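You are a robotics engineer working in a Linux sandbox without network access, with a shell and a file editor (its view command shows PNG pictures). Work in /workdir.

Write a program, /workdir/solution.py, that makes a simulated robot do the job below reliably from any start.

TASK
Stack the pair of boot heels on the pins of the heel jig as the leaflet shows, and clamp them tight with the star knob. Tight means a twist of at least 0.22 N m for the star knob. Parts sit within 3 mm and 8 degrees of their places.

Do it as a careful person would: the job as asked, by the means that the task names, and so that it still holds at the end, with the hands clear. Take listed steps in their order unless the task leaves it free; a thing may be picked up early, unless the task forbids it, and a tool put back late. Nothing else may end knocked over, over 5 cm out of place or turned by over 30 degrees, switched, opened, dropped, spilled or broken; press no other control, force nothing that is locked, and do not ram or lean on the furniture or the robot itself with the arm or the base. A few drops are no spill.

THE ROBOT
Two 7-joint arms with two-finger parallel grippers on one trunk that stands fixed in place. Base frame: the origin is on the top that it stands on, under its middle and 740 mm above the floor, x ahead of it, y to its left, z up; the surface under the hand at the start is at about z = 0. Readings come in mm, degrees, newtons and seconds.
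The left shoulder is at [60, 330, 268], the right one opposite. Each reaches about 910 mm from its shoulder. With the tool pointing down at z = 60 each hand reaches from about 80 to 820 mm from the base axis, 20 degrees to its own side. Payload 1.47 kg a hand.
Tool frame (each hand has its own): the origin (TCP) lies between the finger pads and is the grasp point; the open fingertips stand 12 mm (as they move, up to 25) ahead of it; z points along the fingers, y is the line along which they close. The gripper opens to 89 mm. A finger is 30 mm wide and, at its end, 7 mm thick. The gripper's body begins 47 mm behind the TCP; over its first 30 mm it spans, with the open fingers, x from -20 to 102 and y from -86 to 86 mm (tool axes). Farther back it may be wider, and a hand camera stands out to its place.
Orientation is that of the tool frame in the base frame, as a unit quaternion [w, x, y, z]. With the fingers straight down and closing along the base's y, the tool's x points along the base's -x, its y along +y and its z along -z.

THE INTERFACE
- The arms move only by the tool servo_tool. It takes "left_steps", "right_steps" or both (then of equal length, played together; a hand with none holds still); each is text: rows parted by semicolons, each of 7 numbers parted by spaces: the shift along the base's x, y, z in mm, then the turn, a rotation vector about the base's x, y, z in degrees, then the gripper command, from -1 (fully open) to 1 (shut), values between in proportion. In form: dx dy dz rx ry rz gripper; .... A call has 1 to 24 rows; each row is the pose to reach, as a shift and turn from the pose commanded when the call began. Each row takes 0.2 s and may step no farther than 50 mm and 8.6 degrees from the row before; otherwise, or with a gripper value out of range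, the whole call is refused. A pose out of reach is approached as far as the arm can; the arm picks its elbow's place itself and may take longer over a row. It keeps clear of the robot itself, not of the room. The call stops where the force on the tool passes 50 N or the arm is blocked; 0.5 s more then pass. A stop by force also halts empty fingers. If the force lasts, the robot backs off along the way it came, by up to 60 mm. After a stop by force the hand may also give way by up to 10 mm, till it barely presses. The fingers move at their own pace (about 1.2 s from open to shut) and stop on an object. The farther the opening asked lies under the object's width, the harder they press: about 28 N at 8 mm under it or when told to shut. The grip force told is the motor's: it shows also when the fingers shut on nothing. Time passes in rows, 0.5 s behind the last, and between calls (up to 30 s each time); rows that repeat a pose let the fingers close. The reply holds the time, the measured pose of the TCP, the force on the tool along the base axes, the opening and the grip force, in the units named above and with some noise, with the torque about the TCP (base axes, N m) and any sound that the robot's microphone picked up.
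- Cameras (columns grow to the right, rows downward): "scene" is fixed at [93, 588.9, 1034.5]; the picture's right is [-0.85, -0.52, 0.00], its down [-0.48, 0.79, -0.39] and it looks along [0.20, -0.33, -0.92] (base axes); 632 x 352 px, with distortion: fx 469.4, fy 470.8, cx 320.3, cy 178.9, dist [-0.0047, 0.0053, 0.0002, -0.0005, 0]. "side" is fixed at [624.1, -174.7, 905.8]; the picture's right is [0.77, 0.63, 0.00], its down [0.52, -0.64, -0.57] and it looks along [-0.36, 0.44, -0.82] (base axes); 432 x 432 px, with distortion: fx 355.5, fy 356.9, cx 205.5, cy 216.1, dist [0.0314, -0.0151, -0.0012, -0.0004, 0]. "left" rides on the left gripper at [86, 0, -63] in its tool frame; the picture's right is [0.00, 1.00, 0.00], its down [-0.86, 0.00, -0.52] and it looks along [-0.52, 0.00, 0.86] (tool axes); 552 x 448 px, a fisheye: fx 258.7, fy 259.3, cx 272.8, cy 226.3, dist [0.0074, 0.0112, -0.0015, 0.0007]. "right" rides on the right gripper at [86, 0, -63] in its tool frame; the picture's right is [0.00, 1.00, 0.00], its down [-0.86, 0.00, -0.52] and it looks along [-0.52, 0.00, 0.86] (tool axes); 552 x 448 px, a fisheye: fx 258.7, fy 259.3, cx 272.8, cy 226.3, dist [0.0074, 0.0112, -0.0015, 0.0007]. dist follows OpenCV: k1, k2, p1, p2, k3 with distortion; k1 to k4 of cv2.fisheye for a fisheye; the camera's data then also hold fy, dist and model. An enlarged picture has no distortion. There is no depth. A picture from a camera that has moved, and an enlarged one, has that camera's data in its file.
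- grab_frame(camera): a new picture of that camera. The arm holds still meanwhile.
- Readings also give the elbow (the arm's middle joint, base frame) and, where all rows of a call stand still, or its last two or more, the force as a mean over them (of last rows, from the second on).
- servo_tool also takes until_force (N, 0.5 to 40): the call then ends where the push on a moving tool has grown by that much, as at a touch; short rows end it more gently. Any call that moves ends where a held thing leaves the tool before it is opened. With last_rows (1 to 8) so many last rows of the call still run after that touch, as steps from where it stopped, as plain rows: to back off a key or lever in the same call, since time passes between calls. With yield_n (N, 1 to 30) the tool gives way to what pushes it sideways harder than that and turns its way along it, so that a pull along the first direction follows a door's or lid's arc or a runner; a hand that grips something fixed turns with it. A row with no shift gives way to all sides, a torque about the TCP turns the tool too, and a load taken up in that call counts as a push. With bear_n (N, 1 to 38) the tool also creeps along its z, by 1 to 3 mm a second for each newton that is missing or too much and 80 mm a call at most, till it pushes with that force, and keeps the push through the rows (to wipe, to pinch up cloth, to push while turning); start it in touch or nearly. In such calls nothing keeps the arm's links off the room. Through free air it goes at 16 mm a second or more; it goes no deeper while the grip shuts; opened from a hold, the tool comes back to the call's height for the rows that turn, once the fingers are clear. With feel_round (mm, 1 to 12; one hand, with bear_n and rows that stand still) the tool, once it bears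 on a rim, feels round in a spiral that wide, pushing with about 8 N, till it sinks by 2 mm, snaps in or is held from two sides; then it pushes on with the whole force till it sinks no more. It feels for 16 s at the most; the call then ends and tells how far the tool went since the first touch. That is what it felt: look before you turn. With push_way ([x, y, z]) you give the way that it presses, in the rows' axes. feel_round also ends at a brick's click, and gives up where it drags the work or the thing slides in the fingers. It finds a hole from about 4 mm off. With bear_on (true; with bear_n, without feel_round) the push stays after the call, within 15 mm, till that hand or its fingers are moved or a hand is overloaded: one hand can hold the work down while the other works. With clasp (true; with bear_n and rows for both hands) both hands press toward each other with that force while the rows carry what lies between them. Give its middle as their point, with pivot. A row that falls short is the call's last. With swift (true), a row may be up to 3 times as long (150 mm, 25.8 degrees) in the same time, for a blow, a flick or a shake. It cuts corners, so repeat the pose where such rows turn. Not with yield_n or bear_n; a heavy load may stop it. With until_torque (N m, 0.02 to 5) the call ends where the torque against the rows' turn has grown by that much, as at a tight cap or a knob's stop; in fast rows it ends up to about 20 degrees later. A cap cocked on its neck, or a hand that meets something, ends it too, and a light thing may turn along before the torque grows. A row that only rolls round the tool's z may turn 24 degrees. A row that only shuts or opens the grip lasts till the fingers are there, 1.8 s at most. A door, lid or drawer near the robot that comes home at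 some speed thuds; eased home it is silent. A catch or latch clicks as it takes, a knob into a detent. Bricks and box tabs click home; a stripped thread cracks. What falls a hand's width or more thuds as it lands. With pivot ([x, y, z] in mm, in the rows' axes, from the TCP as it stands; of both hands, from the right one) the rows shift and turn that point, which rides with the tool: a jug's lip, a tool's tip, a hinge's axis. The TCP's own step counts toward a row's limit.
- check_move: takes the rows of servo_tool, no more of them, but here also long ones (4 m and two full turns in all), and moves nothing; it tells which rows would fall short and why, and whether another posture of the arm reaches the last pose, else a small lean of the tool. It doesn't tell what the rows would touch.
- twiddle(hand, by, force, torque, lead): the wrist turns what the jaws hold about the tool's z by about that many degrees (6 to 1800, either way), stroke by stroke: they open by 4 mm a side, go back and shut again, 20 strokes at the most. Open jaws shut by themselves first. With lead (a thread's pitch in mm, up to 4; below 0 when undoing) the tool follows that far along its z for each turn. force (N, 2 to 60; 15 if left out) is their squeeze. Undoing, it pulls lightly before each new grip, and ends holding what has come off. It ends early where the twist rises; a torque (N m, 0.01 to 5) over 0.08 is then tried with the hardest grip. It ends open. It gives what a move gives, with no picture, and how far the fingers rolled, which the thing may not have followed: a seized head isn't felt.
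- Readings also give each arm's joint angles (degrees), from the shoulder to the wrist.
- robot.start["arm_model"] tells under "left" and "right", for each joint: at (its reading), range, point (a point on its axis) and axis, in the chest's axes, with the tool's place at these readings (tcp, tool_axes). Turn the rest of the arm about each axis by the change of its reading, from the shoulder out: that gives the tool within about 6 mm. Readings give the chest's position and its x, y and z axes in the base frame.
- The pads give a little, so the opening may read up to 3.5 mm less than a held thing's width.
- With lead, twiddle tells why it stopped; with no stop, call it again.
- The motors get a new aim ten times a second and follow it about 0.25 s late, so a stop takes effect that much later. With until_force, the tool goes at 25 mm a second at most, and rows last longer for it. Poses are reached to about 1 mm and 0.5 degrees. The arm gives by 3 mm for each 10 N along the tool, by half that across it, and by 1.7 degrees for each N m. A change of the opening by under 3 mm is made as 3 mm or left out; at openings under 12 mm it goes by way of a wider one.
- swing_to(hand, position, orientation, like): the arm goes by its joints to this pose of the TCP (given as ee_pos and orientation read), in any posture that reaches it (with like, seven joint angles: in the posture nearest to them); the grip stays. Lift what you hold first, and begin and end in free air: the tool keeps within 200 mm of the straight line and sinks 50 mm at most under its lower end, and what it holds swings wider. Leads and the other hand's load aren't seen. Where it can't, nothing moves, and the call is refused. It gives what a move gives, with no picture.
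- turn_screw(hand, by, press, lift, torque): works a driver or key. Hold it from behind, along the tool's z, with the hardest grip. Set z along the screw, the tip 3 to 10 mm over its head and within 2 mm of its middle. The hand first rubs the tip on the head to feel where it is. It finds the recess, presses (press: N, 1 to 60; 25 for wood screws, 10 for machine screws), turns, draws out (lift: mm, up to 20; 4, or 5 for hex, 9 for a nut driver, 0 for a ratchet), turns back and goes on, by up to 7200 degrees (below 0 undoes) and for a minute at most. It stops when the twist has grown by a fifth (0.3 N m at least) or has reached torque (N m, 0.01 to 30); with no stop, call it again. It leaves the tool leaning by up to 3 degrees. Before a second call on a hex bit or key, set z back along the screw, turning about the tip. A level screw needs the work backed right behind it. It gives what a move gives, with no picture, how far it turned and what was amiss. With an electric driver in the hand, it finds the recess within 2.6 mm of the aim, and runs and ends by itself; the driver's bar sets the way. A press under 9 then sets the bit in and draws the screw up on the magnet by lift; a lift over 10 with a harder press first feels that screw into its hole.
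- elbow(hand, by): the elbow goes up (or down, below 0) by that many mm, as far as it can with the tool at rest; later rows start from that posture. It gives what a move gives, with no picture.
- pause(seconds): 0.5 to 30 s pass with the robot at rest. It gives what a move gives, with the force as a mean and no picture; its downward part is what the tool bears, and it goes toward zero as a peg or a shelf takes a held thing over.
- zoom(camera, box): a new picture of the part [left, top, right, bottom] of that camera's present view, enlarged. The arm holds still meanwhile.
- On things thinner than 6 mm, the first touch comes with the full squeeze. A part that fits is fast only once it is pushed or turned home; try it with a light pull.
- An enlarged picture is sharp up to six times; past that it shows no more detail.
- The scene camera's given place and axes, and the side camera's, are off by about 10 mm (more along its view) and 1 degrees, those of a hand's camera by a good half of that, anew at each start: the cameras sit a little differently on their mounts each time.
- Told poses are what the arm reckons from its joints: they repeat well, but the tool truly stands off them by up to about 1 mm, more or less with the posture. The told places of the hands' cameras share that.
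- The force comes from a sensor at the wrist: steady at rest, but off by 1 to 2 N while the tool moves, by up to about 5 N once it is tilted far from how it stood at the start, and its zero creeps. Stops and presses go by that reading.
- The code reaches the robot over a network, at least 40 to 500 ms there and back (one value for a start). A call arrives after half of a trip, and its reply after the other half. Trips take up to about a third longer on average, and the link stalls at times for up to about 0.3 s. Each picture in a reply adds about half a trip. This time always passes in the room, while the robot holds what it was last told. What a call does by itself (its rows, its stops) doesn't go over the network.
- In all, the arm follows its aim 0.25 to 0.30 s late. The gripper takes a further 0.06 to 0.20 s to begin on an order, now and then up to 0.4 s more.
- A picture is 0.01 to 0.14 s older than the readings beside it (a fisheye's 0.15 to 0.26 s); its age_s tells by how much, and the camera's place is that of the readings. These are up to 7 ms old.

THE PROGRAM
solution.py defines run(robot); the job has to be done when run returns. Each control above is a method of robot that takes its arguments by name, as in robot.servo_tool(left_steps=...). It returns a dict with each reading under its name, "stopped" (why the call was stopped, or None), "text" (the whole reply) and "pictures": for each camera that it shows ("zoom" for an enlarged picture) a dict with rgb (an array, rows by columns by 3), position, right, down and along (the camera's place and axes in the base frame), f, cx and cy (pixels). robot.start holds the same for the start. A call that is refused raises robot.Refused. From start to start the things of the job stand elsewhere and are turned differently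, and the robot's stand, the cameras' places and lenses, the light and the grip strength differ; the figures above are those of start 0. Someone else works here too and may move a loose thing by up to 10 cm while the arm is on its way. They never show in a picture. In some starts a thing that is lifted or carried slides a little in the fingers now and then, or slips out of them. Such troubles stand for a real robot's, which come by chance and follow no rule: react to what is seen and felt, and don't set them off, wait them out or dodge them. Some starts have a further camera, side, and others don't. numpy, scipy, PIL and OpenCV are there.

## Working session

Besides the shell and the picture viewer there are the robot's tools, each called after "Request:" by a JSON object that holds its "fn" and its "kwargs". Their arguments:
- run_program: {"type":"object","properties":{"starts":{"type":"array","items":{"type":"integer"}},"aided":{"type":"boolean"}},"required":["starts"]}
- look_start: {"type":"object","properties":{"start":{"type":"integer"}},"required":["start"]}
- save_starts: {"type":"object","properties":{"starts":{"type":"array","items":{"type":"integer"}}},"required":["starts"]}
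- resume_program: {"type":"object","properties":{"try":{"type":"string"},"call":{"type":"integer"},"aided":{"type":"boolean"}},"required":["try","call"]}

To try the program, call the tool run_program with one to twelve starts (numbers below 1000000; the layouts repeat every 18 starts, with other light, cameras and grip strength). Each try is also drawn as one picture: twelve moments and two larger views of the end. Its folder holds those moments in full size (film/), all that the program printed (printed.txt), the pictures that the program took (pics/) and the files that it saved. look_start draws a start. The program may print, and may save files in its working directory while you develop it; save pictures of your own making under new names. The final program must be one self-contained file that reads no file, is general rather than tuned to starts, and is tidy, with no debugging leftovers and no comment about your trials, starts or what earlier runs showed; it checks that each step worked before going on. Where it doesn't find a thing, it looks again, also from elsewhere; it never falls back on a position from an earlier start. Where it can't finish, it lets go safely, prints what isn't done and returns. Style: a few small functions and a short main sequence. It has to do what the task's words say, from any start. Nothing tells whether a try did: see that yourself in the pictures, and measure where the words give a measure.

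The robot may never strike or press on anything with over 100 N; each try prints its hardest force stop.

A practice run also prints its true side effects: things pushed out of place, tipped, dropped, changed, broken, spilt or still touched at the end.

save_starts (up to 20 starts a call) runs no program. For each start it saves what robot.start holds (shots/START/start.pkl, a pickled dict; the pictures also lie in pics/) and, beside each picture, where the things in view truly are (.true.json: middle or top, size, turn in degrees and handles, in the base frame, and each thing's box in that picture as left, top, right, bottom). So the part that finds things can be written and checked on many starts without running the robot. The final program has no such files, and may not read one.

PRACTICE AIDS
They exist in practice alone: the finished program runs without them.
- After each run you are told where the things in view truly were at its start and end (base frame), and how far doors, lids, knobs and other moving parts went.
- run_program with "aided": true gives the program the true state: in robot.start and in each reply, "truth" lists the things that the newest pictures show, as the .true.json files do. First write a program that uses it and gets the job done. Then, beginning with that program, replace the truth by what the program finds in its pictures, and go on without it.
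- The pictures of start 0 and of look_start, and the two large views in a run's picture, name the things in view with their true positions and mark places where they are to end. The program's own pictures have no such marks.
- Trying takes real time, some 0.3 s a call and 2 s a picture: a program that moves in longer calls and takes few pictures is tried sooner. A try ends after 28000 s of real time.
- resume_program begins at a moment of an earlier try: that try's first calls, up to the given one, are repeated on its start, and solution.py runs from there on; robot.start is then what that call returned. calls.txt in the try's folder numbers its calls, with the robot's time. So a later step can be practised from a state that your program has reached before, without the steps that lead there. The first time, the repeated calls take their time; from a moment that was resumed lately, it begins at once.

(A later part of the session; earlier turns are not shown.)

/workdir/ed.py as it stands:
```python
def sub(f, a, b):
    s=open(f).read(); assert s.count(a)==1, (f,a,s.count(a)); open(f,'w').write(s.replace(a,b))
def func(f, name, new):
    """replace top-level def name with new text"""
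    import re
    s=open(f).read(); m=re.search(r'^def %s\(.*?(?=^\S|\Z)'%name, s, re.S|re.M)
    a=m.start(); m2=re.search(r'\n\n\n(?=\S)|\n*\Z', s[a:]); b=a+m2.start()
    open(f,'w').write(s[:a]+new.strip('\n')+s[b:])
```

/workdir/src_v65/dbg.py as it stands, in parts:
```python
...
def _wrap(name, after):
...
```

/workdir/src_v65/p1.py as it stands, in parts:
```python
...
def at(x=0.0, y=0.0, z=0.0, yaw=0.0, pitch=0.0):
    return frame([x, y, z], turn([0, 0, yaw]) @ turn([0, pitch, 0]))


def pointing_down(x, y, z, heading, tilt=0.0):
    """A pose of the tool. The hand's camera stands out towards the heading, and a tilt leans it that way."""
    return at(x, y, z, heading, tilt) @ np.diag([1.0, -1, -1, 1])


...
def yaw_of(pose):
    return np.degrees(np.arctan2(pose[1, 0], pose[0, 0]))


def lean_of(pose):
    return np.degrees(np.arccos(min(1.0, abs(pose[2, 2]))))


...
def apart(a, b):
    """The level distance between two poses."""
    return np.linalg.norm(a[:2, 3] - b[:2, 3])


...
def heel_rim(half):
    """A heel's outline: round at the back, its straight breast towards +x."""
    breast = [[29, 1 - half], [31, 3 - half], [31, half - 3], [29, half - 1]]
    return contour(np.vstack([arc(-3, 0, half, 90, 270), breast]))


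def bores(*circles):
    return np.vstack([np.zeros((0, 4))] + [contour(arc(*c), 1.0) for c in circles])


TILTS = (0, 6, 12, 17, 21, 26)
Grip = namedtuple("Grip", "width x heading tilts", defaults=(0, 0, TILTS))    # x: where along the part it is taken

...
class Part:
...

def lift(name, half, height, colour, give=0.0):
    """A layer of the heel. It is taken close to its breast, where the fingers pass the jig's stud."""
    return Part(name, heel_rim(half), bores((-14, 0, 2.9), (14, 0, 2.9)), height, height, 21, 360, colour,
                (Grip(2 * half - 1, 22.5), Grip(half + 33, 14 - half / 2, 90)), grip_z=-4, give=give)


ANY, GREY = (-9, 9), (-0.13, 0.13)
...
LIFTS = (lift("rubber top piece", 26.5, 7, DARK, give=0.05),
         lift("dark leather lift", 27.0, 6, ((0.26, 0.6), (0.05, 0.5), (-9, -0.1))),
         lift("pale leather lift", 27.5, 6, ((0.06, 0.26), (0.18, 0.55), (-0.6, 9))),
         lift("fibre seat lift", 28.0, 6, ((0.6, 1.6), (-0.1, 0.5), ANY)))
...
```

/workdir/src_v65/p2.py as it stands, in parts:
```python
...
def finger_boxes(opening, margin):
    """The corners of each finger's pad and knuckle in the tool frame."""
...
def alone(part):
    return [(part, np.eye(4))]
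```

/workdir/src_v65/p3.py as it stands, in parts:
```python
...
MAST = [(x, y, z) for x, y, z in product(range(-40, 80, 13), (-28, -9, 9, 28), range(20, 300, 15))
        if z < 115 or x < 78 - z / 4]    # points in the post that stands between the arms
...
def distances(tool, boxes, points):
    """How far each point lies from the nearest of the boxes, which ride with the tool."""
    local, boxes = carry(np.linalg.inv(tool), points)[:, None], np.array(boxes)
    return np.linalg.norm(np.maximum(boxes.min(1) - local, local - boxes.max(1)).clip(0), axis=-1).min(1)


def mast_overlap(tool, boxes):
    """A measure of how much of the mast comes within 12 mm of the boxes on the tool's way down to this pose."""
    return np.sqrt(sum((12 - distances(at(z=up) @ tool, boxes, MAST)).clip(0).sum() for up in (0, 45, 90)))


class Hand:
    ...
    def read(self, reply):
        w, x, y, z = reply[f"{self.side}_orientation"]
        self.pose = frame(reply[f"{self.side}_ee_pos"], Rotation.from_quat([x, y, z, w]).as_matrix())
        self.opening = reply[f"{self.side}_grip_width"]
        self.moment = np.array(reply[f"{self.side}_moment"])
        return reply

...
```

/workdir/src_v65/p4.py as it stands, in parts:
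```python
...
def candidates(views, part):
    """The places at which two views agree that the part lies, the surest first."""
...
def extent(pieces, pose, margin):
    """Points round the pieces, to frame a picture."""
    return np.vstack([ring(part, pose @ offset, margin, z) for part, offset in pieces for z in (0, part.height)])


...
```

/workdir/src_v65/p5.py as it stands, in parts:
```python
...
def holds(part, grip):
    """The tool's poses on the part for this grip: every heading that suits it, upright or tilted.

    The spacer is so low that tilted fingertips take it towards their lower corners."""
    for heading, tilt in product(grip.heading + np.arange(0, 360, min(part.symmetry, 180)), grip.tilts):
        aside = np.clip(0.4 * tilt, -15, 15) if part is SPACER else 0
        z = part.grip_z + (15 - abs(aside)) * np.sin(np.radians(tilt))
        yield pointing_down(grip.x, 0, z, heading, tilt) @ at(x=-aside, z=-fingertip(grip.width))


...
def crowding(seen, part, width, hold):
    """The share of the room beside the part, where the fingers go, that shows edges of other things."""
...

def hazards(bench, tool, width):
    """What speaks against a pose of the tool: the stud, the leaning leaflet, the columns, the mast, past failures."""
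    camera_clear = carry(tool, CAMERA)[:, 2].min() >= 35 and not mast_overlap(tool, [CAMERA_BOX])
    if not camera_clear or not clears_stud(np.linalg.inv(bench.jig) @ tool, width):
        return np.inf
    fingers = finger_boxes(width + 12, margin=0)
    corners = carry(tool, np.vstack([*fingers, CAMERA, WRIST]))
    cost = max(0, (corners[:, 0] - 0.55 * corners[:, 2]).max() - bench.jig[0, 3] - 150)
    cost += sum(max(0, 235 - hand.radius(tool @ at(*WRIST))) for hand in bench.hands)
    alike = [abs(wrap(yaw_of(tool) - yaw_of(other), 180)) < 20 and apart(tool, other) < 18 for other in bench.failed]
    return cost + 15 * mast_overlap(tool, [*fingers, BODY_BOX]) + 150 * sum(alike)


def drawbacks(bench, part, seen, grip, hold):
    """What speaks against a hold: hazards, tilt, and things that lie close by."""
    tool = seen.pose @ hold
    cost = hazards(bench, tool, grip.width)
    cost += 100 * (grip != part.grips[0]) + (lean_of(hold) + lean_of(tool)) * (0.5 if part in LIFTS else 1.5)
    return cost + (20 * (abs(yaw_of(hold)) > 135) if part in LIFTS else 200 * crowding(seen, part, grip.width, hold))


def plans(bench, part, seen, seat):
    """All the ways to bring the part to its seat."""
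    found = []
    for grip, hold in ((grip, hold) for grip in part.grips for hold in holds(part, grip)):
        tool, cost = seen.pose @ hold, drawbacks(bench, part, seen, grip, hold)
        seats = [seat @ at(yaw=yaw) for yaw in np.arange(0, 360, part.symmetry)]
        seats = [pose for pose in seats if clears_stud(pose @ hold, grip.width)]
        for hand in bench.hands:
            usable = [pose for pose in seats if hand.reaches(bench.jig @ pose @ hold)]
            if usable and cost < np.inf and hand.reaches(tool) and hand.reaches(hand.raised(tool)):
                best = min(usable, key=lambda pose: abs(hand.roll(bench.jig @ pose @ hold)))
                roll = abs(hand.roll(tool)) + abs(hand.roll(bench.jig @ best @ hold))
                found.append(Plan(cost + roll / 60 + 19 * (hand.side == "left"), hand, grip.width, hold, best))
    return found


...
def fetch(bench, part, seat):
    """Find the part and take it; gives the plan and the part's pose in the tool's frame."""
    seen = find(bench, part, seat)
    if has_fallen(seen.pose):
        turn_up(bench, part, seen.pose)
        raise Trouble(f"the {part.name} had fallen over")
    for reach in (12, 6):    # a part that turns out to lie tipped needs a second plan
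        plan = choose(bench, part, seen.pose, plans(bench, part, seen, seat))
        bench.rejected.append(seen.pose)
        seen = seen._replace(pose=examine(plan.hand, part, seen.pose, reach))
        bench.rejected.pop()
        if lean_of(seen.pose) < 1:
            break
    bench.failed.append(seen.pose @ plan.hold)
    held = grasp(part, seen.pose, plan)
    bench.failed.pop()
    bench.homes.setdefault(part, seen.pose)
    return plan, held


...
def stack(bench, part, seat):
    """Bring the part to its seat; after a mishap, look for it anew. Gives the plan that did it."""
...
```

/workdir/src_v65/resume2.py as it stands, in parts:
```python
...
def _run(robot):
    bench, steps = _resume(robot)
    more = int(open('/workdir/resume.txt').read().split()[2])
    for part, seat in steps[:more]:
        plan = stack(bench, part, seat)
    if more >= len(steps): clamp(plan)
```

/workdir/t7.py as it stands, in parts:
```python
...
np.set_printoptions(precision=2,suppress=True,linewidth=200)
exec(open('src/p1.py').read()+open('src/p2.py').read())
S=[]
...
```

```bash
cd /workdir; python - <<'E'
from ed import *
sub('src/p1.py','''Grip = namedtuple("Grip", "width x heading tilts", defaults=(0, 0, TILTS))    # x: where along the part it is taken''',
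 '''Grip = namedtuple("Grip", "width x y heading tilts", defaults=(0, 0, 0, TILTS))    # x, y: where the part is taken''')
func('src/p1.py','lift','''def lift(name, half, height, colour, give=0.0):
    """A layer of the heel. It is taken close to its breast, where the fingers pass the stud, or else end to end."""
    grips = (Grip(2 * half - 1, 22.5), *(Grip(half + 33, 14 - half / 2, y, 90) for y in (0, -11, 11)))
    return Part(name, heel_rim(half), bores((-14, 0, 2.9), (14, 0, 2.9)), height, height, 21, 360, colour,
                grips, grip_z=-4, give=give)
''')
sub('src/p5.py','pointing_down(grip.x, 0, z, heading, tilt)','pointing_down(grip.x, grip.y, z, heading, tilt)')
sub('src/p5.py','''def hazards(bench, tool, width):''','''def neighbours(bench, pose):
    """Points on the other layers that rise above a lift which has landed among them."""
    views = sum(bench.views.values(), []) if bench.mishaps else []
    near = [extent(alone(part), s.pose, margin) for part in LIFTS for s in candidates(views, part)
            for margin in (0, -10) if s.score > 0.65 and 20 < apart(s.pose, pose) < 110]
    points = np.vstack([np.zeros((0, 3)), *near])
    return points[points[:, 2] > pose[2, 3] + 4]


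def hazards(bench, tool, width):''')
func('src/p5.py','drawbacks','''def drawbacks(bench, part, seen, grip, hold, others):
    """What speaks against a hold: hazards, tilt, and things that lie close by, such as the points of others."""
    tool = seen.pose @ hold
    cost = hazards(bench, tool, grip.width) + 20 * overlap(tool, finger_boxes(grip.width + 12, margin=0), others, 5)
    cost += 100 * (grip != part.grips[0]) + (lean_of(hold) + lean_of(tool)) * (0.5 if part in LIFTS else 1.5)
    return cost + (20 * (abs(yaw_of(hold)) > 135) if part in LIFTS else 200 * crowding(seen, part, grip.width, hold))
''')
sub('src/p5.py','''    found = []
    for grip, hold in ((grip, hold) for grip in part.grips for hold in holds(part, grip)):
        tool, cost = seen.pose @ hold, drawbacks(bench, part, seen, grip, hold)''','''    found, others = [], neighbours(bench, part, seen.pose)
    for grip, hold in ((grip, hold) for grip in part.grips for hold in holds(part, grip)):
        tool, cost = seen.pose @ hold, drawbacks(bench, part, seen, grip, hold, others)''')
sub('src/p5.py','''def neighbours(bench, pose):
    """Points on the other layers that rise above a lift which has landed among them."""
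    views = sum(bench.views.values(), []) if bench.mishaps else []
    near = [extent(alone(part), s.pose, margin) for part in LIFTS for s in candidates(views, part)''','''def neighbours(bench, part, pose):
    """Points on the other layers that rise above a lift which has landed among them."""
    views = sum(bench.views.values(), []) if bench.mishaps and part in LIFTS else []
    near = [extent(alone(other), s.pose, margin) for other in LIFTS for s in candidates(views, other)''')
sub('src/p5.py','''    for reach in (12, 6):    # a part that turns out to lie tipped needs a second plan''','''    for reach in (12, 6):    # a part that lies tipped or out of order needs a second plan''')
sub('src/p5.py','''        if lean_of(seen.pose) < 1:
            break''','''        if lean_of(seen.pose) < 1 and abs(seen.pose[2, 3] - part.rest) < 5:
            break''')
func('src/p3.py','mast_overlap','''def overlap(tool, boxes, points, margin):
    """A measure of how many of the points come within the margin of the boxes, and how far."""
    return np.sqrt((margin - distances(tool, boxes, points)).clip(0).sum())


def mast_overlap(tool, boxes):
    """How much the mast is in the way of the boxes as the tool comes down to this pose."""
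    return np.linalg.norm([overlap(at(z=up) @ tool, boxes, MAST, 12) for up in (0, 45, 90)])
''')
E
python - <<'E'
s=open('/workdir/src/resume2.py').read()
s=s.replace('''    for part, seat in steps[:more]:
        plan = stack(bench, part, seat)''','''    first = [True]
    global fetch
    f0 = fetch
    def fetch(bench, part, seat):
        if first.pop() if first else False: bench.mishaps.append(at(240, 240, 118))
        return f0(bench, part, seat)
    for part, seat in steps[:more]:
        plan = stack(bench, part, seat)''')
s+='''
_nb = neighbours
def neighbours(bench, part, pose):
    r = _nb(bench, part, pose); _p('  neighbours', len(r), r.mean(0) if len(r) else ''); return r
_wrap('choose', lambda r, *a: _p('     hold', r.hold[:3, 3]))
'''
open('/workdir/src/resume3.py','w').write(s)
E
echo "318.5,-10 3 3" > resume.txt; sh mk.sh dbg resume3; grep -n "Grip(" src/p*.py
```

```text
src/p1.py:142:    grips = (Grip(2 * half - 1, 22.5), *(Grip(half + 33, 14 - half / 2, y, 90) for y in (0, -11, 11)))
src/p1.py:155:             8, 8, 14, 180, ((-1, -0.12), (-1, -0.12), ANY), tuple(Grip(52, x) for x in (0, -60, 60)), grip_z=-6)
src/p1.py:157:              10, 10, 0, 30, ((-0.1, 0.45), (0.2, 2), ANY), (Grip(24, tilts=(*TILTS, -50)),), grip_z=1)
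src/p1.py:159:            bores(), 27, 12.7, 0, 60, (GREY, GREY, ANY), (Grip(40.5),), grip_z=7)
```

Request:
{"fn": "resume_program", "kwargs": {"try": "065_start160", "call": 134}}

```text
start 160: the program ran to its end; ended at 771 s after 302 calls; force stops 0; side effects: none; picture: runs/066_start160/film.png
truly, at the start (base frame, mm): rubber top piece middle [313.0, 256.0, 25.0], turned -122.0 degrees; rubber top piece middle [249.0, -304.0, 25.0], turned -77.0 degrees; dark leather lift middle [188.0, 220.0, 24.0], turned -116.0 degrees; dark leather lift middle [233.0, -214.0, 24.0], turned -80.0 degrees; pale leather lift middle [232.0, 301.0, 24.0], turned -119.0 degrees; pale leather lift middle [339.0, -289.0, 24.0], turned -80.0 degrees; fibre seat lift middle [268.0, 176.0, 24.0], turned -119.0 degrees; fibre seat lift middle [323.0, -198.0, 24.0], turned -83.0 degrees; press plate middle [442.0, 108.0, 18.0], turned -96.0 degrees; brass spacer middle [242.0, -103.0, 5.0], turned 71.0 degrees; star knob middle [438.0, -132.0, 14.0], turned 14.0 degrees; heel leaflet middle [618.0, -29.0, 133.0], turned -93.0 degrees; lift board middle [250.0, 238.0, 11.0], turned -119.0 degrees
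truly, at the end (base frame, mm): rubber top piece middle [319.0, 33.0, 16.0], turned -90.0 degrees; rubber top piece middle [319.0, -53.0, 16.0], turned -90.0 degrees; dark leather lift middle [318.0, 34.0, 22.0], turned -90.0 degrees; dark leather lift middle [319.0, -53.0, 22.0], turned -89.0 degrees; pale leather lift middle [318.0, 33.0, 28.0], turned -89.0 degrees; pale leather lift middle [318.0, -53.0, 28.0], turned -89.0 degrees; fibre seat lift middle [269.0, 176.0, 24.0], turned -119.0 degrees; fibre seat lift middle [323.0, -198.0, 24.0], turned -83.0 degrees; press plate middle [442.0, 108.0, 18.0], turned -96.0 degrees; brass spacer middle [242.0, -103.0, 5.0], turned 71.0 degrees; star knob middle [438.0, -132.0, 14.0], turned 14.0 degrees; wooden block middle [442.0, 108.0, 7.0], turned -96.0 degrees; lift board middle [250.0, 238.0, 11.0], turned -119.0 degrees; heel leaflet middle [618.0, -29.0, 133.0], turned -93.0 degrees; lift board middle [286.0, -251.0, 11.0], turned -80.0 degrees; hook punch middle [315.0, -402.0, 31.0], turned 90.0 degrees
Looking again: something is in the way beside the dark leather lift.
Looking again: something is in the way beside the dark leather lift.
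Looking again: the pale leather lift is not where it was seen.
```

```bash
cd /workdir && ls && cat mk.sh && cat runs/066_start160/dbg.txt | tail -80 && ls runs/066_start160/pics | head -80
```

```text
dbg.txt
e1.py
e10.py
e11.py
e12.py
e13.py
e2.py
e3.py
e4.py
e5.py
e6.py
e7.py
e8.py
e9.py
ed.py
final_v31.py
final_v32.py
final_v37.py
final_v44.py
final_v55.py
final_v57.py
final_v60.py
final_v65.py
fit0.py
fit_000.jpg
fl.sh
geo.py
kin.py
lib0.py
m132.png
m132b.png
m135.png
m2.png
m3.png
m4.png
m5.png
m6.png
m7.png
m8.png
mis.py
mk.sh
mont.py
pics
resume.txt
runs
shots
slides.py
sm.sh
solution.py
src
src_v23
src_v29
src_v31
src_v37
src_v44
src_v55
src_v57
src_v60
src_v65
start0
t1.py
t10.py
t11.py
t12.py
t13.py
t14.py
t15.py
t16.py
t17.py
t2.py
t3.py
t4.py
t5.py
t6.py
t7.py
t8.py
t9.py
v
x3.npy
cd /workdir; cat src/p[1-9].py ${1:+src/$1.py} ${2:+src/$2.py} > solution.py && python -c "import ast;ast.parse(open('solution.py').read())"
101   393 survey ['right']
106   406 survey ['right', 'left']
121   434 survey ['right']
121   434 FIND dark leather lift 0.67 [236.   243.96  21.  ] -43
121   434   neighbours 824 [227.8  230.03  27.  ]
124   449   plan right cost 257 w 53.0 head -43 tilt 6 seat 0
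124   449      hold [24.85  0.   19.9 ]
126   450   exam 0.86 [231.18 249.95  14.6 ] [-7.61  1.13 -6.4  -9.17 -5.34 -0.27] lean 11
126   450   neighbours 1648 [227.8  230.03  24.  ]
128   460   plan right cost 177 w 53.0 head -47 tilt 26 seat 0
128   460      hold [32.34  0.   22.76]
130   462   exam 0.84 [231.28 250.06  14.11] [-0.04  0.22 -0.46 -0.3   0.11  0.11] lean 11
132   468   feel left [-0.37 -0.52 -0.52] F [0.1 0.3 0.7]
134   469   exam 0.86 [231.26 249.98  14.13] [ 0.04 -0.07  0.   -0.07  0.02 -0.  ] lean 11
135   471     stopped: stopped in row 5 (right hand): the force on the tool changed by as much as was asked; the commanded pose now lies on the row's line, as far along as t
135   471   feel left [ 4.29 -0.41 11.94] F [-0.8 -0.8  2.3]
135   471   !! grasp something is in the way beside the dark leather lift
135   471   !! fetch something is in the way beside the dark leather lift
152   498 survey ['right']
157   510 survey ['right', 'left']
172   538 survey ['right']
172   538 FIND dark leather lift 0.68 [238.   244.14  21.  ] -38
172   538   neighbours 824 [229.17 229.29  27.  ]
176   556   plan left cost 248 w 60.0 head 52 tilt 26 seat 90
176   556      hold [ 0.5  -1.73 21.59]
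178   558   exam 0.73 [230.81 249.45  13.56] [ -8.93  -0.28  -7.44 -10.78  -4.52  -4.27] lean 12
178   558   neighbours 1648 [229.17 229.29  24.  ]
182   575   plan right cost 302 w 60.0 head 47 tilt 6 seat 90
182   575      hold [ 0.5  -8.79 18.61]
184   576   exam 0.78 [231.36 250.7   14.36] [-0.36  1.12  1.06  0.57 -0.42 -0.23] lean 11
186   583   feel left [-0.35  0.36 -0.02] F [ 0.  -0.1  0.5]
188   584   exam 0.71 [231.35 250.63  14.2 ] [ 0.03 -0.04 -0.17  0.03  0.22 -0.07] lean 11
193   592   feel left [-0.89  1.39  2.52] F [-1.  -1.   4.1]
196   597   grasp w 61.3
200   603   jig 0.61 [-0.03  0.08 -0.07  0.    0.    0.06]
203   606   inhand 0.94 [-0.22  0.03  0.3  -1.25  2.05 -0.2 ] w 61.3
203   606     F [-0.1, 0.6, -0.3] [-0.09 -0.02  0.  ]
208   613   feel left [-0.25  0.03 -0.16] F [-0.3  0.2  0.2]
213   619   seated True 0.70 [-1.    0.38 -0.01 -0.3  -0.03  0.3 ]
213   619 FIND pale leather lift 1.03 [ 340.   -288.44   21.  ] 9
213   619   neighbours 0 
215   624   plan right cost 1 w 54.0 head 9 tilt 0 seat 0
215   624      hold [22.5   0.   18.29]
217   626   exam 1.00 [ 340.3  -288.47   21.1 ] [ 0.29 -0.08  0.1   0.    0.    0.67] lean 0
218   630   feel left [-0.37  0.25  0.11] F [-0.3  0.4  0.2]
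220   631   exam 0.97 [ 340.22 -288.41   20.97] [-0.07  0.07 -0.13  0.    0.    0.05] lean 0
225   638   feel left [ 0.21 -0.03 -0.16] F [-0.6  0.6  0.2]
227   642   grasp w 54.0
231   647   jig 0.74 [ 0.03 -0.51  0.26  0.    0.    0.41]
234   650   inhand 0.96 [ 0.18  0.23 -0.01  0.25  0.05 -0.08] w 54.0
234   650     F [-0.3, 0.7, 0.2] [-0.12 -0.04  0.01]
239   658   feel left [0.22 0.5  0.38] F [-0.6  0.5 -0.1]
244   663   seated True 0.94 [ 0.14 -0.08 -0.11  0.18  0.04  0.7 ]
244   663 FIND pale leather lift 1.04 [232.   302.01  21.  ] -27
244   663   neighbours 0 
247   670   plan right cost 15 w 54.0 head -27 tilt 12 seat 0
247   670      hold [27.13  0.   20.92]
249   672   !! examine the pale leather lift is not where it was seen
249   672   !! fetch the pale leather lift is not where it was seen
265   700 survey ['right']
265   700 FIND pale leather lift 0.78 [264.   349.41  21.  ] -27
265   700   neighbours 0 
268   715   plan right cost 15 w 54.0 head -27 tilt 12 seat 0
268   715      hold [27.13  0.   20.92]
270   716   exam 0.98 [261.21 351.25   5.8 ] [ -3.32   0.35 -15.2  -12.41   0.33   0.47] lean 12
270   716   neighbours 0 
274   732   plan left cost 26 w 54.0 head -27 tilt 0 seat 0
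274   732      hold [22.5   0.   18.29]
276   733   exam 0.99 [260.78 350.24   6.5 ] [ 0.07 -1.23  0.44  0.02  0.04  0.37] lean 12
278   739   feel left [-0.46  0.16 -0.5 ] F [ 0.7  0.4 -0.4]
280   741   exam 0.99 [261.2  350.21   6.27] [ 0.39  0.21 -0.18 -0.04  0.03 -0.02] lean 12
283   746     stopped: stopped in row 6 (left hand): the force on the tool changed by as much as was asked; the commanded pose now lies on the row's line, as far along as th
283   746   feel left [0.4  1.61 7.11] F [0.5 0.1 0.7]
285   749   grasp w 54.3
289   755   jig 0.80 [ 0.02  0.03 -0.02  0.    0.    0.69]
292   758   inhand 0.96 [-0.43 -1.23 -0.55 -0.39  0.17 -0.09] w 54.3
292   758     F [0.5, -0.2, -1.2] [0.02 0.08 0.01]
297   765   feel left [-0.19 -0.11  0.23] F [ 0.2 -0.2 -1. ]
302   771   seated True 0.87 [-0.53 -0.13 -0.17  0.23  0.02  0.61]
302   771 END max left elbow 343.9
164_left.json
164_left.png
165_right.json
165_right.png
169_zoom.json
169_zoom.png
173_zoom.json
173_zoom.png
176_zoom.json
176_zoom.png
179_zoom.json
179_zoom.png
183_zoom.json
183_zoom.png
185_right.json
185_right.png
187_right.json
187_right.png
189_right.json
189_right.png
192_right.json
192_right.png
194_right.json
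194_right.png
196_right.json
196_right.png
198_right.json
198_right.png
203_zoom.json
203_zoom.png
206_zoom.json
206_zoom.png
209_zoom.json
209_zoom.png
213_zoom.json
213_zoom.png
216_zoom.json
216_zoom.png
218_left.json
218_left.png
220_left.json
220_left.png
224_right.json
224_right.png
226_right.json
226_right.png
228_right.json
228_right.png
230_right.json
230_right.png
233_right.json
233_right.png
235_right.json
235_right.png
237_right.json
237_right.png
243_zoom.json
243_zoom.png
247_zoom.json
247_zoom.png
252_zoom.json
252_zoom.png
261_right.json
261_right.png
264_right.json
264_right.png
266_right.json
266_right.png
268_right.json
268_right.png
270_right.json
270_right.png
272_right.json
272_right.png
274_right.json
274_right.png
278_left.json
278_left.png
280_left.json
280_left.png
```

```bash
cd /workdir && diff -u <(cat src_v65/p1.py src_v65/p2.py src_v65/p3.py src_v65/p4.py src_v65/p5.py) <(cat src/p1.py src/p2.py src/p3.py src/p4.py src/p5.py); wc -l src/p*.py
```

```text
--- /dev/fd/63	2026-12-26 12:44:07.364824212 +0000
+++ /dev/fd/62	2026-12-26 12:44:07.364824212 +0000
@@ -118,7 +118,7 @@
 
 
 TILTS = (0, 6, 12, 17, 21, 26)
-Grip = namedtuple("Grip", "width x heading tilts", defaults=(0, 0, TILTS))    # x: where along the part it is taken
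+Grip = namedtuple("Grip", "width x y heading tilts", defaults=(0, 0, 0, TILTS))    # x, y: where the part is taken
 
 
 @dataclass(frozen=True, eq=False)
@@ -138,9 +138,10 @@
 
 
 def lift(name, half, height, colour, give=0.0):
-    """A layer of the heel. It is taken close to its breast, where the fingers pass the jig's stud."""
+    """A layer of the heel. It is taken close to its breast, where the fingers pass the stud, or else end to end."""
+    grips = (Grip(2 * half - 1, 22.5), *(Grip(half + 33, 14 - half / 2, y, 90) for y in (0, -11, 11)))
     return Part(name, heel_rim(half), bores((-14, 0, 2.9), (14, 0, 2.9)), height, height, 21, 360, colour,
-                (Grip(2 * half - 1, 22.5), Grip(half + 33, 14 - half / 2, 90)), grip_z=-4, give=give)
+                grips, grip_z=-4, give=give)
 
 
 ANY, GREY = (-9, 9), (-0.13, 0.13)
@@ -440,9 +441,14 @@
     return np.linalg.norm(np.maximum(boxes.min(1) - local, local - boxes.max(1)).clip(0), axis=-1).min(1)
 
 
+def overlap(tool, boxes, points, margin):
+    """A measure of how many of the points come within the margin of the boxes, and how far."""
+    return np.sqrt((margin - distances(tool, boxes, points)).clip(0).sum())
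+
+
 def mast_overlap(tool, boxes):
-    """A measure of how much of the mast comes within 12 mm of the boxes on the tool's way down to this pose."""
-    return np.sqrt(sum((12 - distances(at(z=up) @ tool, boxes, MAST)).clip(0).sum() for up in (0, 45, 90)))
+    """How much the mast is in the way of the boxes as the tool comes down to this pose."""
+    return np.linalg.norm([overlap(at(z=up) @ tool, boxes, MAST, 12) for up in (0, 45, 90)])
 
 
 class Hand:
@@ -799,7 +805,7 @@
     for heading, tilt in product(grip.heading + np.arange(0, 360, min(part.symmetry, 180)), grip.tilts):
         aside = np.clip(0.4 * tilt, -15, 15) if part is SPACER else 0
         z = part.grip_z + (15 - abs(aside)) * np.sin(np.radians(tilt))
-        yield pointing_down(grip.x, 0, z, heading, tilt) @ at(x=-aside, z=-fingertip(grip.width))
+        yield pointing_down(grip.x, grip.y, z, heading, tilt) @ at(x=-aside, z=-fingertip(grip.width))
 
 
 def clears_stud(tool, width):
@@ -818,6 +824,15 @@
     return (sample(edges, view.pixels(carry(seen.pose @ levelled(hold, 0), room))) > 0.5).mean()
 
 
+def neighbours(bench, part, pose):
+    """Points on the other layers that rise above a lift which has landed among them."""
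+    views = sum(bench.views.values(), []) if bench.mishaps and part in LIFTS else []
+    near = [extent(alone(other), s.pose, margin) for other in LIFTS for s in candidates(views, other)
+            for margin in (0, -10) if s.score > 0.65 and 20 < apart(s.pose, pose) < 110]
+    points = np.vstack([np.zeros((0, 3)), *near])
+    return points[points[:, 2] > pose[2, 3] + 4]
+
+
 def hazards(bench, tool, width):
     """What speaks against a pose of the tool: the stud, the leaning leaflet, the columns, the mast, past failures."""
     camera_clear = carry(tool, CAMERA)[:, 2].min() >= 35 and not mast_overlap(tool, [CAMERA_BOX])
@@ -831,19 +846,19 @@
     return cost + 15 * mast_overlap(tool, [*fingers, BODY_BOX]) + 150 * sum(alike)
 
 
-def drawbacks(bench, part, seen, grip, hold):
-    """What speaks against a hold: hazards, tilt, and things that lie close by."""
+def drawbacks(bench, part, seen, grip, hold, others):
+    """What speaks against a hold: hazards, tilt, and things that lie close by, such as the points of others."""
     tool = seen.pose @ hold
-    cost = hazards(bench, tool, grip.width)
+    cost = hazards(bench, tool, grip.width) + 20 * overlap(tool, finger_boxes(grip.width + 12, margin=0), others, 5)
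     cost += 100 * (grip != part.grips[0]) + (lean_of(hold) + lean_of(tool)) * (0.5 if part in LIFTS else 1.5)
     return cost + (20 * (abs(yaw_of(hold)) > 135) if part in LIFTS else 200 * crowding(seen, part, grip.width, hold))
 
 
 def plans(bench, part, seen, seat):
     """All the ways to bring the part to its seat."""
-    found = []
+    found, others = [], neighbours(bench, part, seen.pose)
     for grip, hold in ((grip, hold) for grip in part.grips for hold in holds(part, grip)):
-        tool, cost = seen.pose @ hold, drawbacks(bench, part, seen, grip, hold)
+        tool, cost = seen.pose @ hold, drawbacks(bench, part, seen, grip, hold, others)
         seats = [seat @ at(yaw=yaw) for yaw in np.arange(0, 360, part.symmetry)]
         seats = [pose for pose in seats if clears_stud(pose @ hold, grip.width)]
         for hand in bench.hands:
@@ -942,12 +957,12 @@
     if has_fallen(seen.pose):
         turn_up(bench, part, seen.pose)
         raise Trouble(f"the {part.name} had fallen over")
-    for reach in (12, 6):    # a part that turns out to lie tipped needs a second plan
+    for reach in (12, 6):    # a part that lies tipped or out of order needs a second plan
         plan = choose(bench, part, seen.pose, plans(bench, part, seen, seat))
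         bench.rejected.append(seen.pose)
         seen = seen._replace(pose=examine(plan.hand, part, seen.pose, reach))
         bench.rejected.pop()
-        if lean_of(seen.pose) < 1:
+        if lean_of(seen.pose) < 1 and abs(seen.pose[2, 3] - part.rest) < 5:
             break
     bench.failed.append(seen.pose @ plan.hold)
     held = grasp(part, seen.pose, plan)
  172 src/p1.py
  247 src/p2.py
  178 src/p3.py
  196 src/p4.py
  334 src/p5.py
   20 src/probe.py
    7 src/probe2.py
 1154 total
```

```bash
cd /workdir && cat mont.py; ls runs/066_start160/pics | grep png | tr '\n' ' '; cat runs/066_start160/printed.txt | tail -20; sed -n 118,200p runs/066_start160/calls.txt | cut -c1-160 | tail -5
```

```text
import sys,cv2,numpy as np
def mont(files,out,cols=3,rot=False,h=None):
    ims=[cv2.imread(f) if isinstance(f,str) else f for f in files]
    if rot: ims=[i[::-1,::-1] for i in ims]
    if h: ims=[cv2.resize(i,(int(i.shape[1]*h/i.shape[0]),h),interpolation=cv2.INTER_AREA if h<i.shape[0] else cv2.INTER_CUBIC) for i in ims]
    H=max(i.shape[0] for i in ims);W=max(i.shape[1] for i in ims)
    rows=(len(ims)+cols-1)//cols
    M=np.zeros((rows*H,cols*W,3),np.uint8)
    for k,i in enumerate(ims):
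        M[k//cols*H:k//cols*H+i.shape[0],k%cols*W:k%cols*W+i.shape[1]]=i
        if isinstance(files[k],str): cv2.putText(M,files[k].split('/')[-1][:-4],(k%cols*W+3,k//cols*H+14),0,0.5,(0,255,255),1)
    cv2.imwrite(out,M)
if __name__=='__main__':
    mont(sys.argv[5:],sys.argv[1],int(sys.argv[2]),sys.argv[3]=='r',int(sys.argv[4]) or None)
164_left.png 165_right.png 169_zoom.png 173_zoom.png 176_zoom.png 179_zoom.png 183_zoom.png 185_right.png 187_right.png 189_right.png 192_right.png 194_right.png 196_right.png 198_right.png 203_zoom.png 206_zoom.png 209_zoom.png 213_zoom.png 216_zoom.png 218_left.png 220_left.png 224_right.png 226_right.png 228_right.png 230_right.png 233_right.png 235_right.png 237_right.png 243_zoom.png 247_zoom.png 252_zoom.png 261_right.png 264_right.png 266_right.png 268_right.png 270_right.png 272_right.png 274_right.png 278_left.png 280_left.png 283_right.png 285_right.png 288_right.png 290_right.png 292_right.png 294_right.png 296_right.png 302_zoom.png 306_zoom.png 310_zoom.png 317_right.png 319_right.png 321_right.png 323_right.png 325_right.png 327_right.png 330_right.png 333_left.png 335_left.png 338_right.png 340_right.png 343_right.png 345_right.png 347_right.png 349_right.png 351_right.png 358_zoom.png 364_zoom.png 368_zoom.png 381_zoom.png 384_zoom.png 395_zoom.png 399_zoom.png 402_zoom.png 413_zoom.png 416_zoom.png 427_zoom.png 432_zoom.png 436_right.png 438_right.png 441_right.png 443_right.png 445_right.png 447_right.png 449_right.png 454_zoom.png 461_zoom.png 465_zoom.png 474_zoom.png 477_zoom.png 488_zoom.png Looking again: something is in the way beside the dark leather lift.
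Looking again: something is in the way beside the dark leather lift.
Looking again: the pale leather lift is not where it was seen.
196 315.2 s swing_to
197 315.5 s grab_frame
198 317.3 s swing_to
199 317.6 s grab_frame
200 322.6 s swing_to
```

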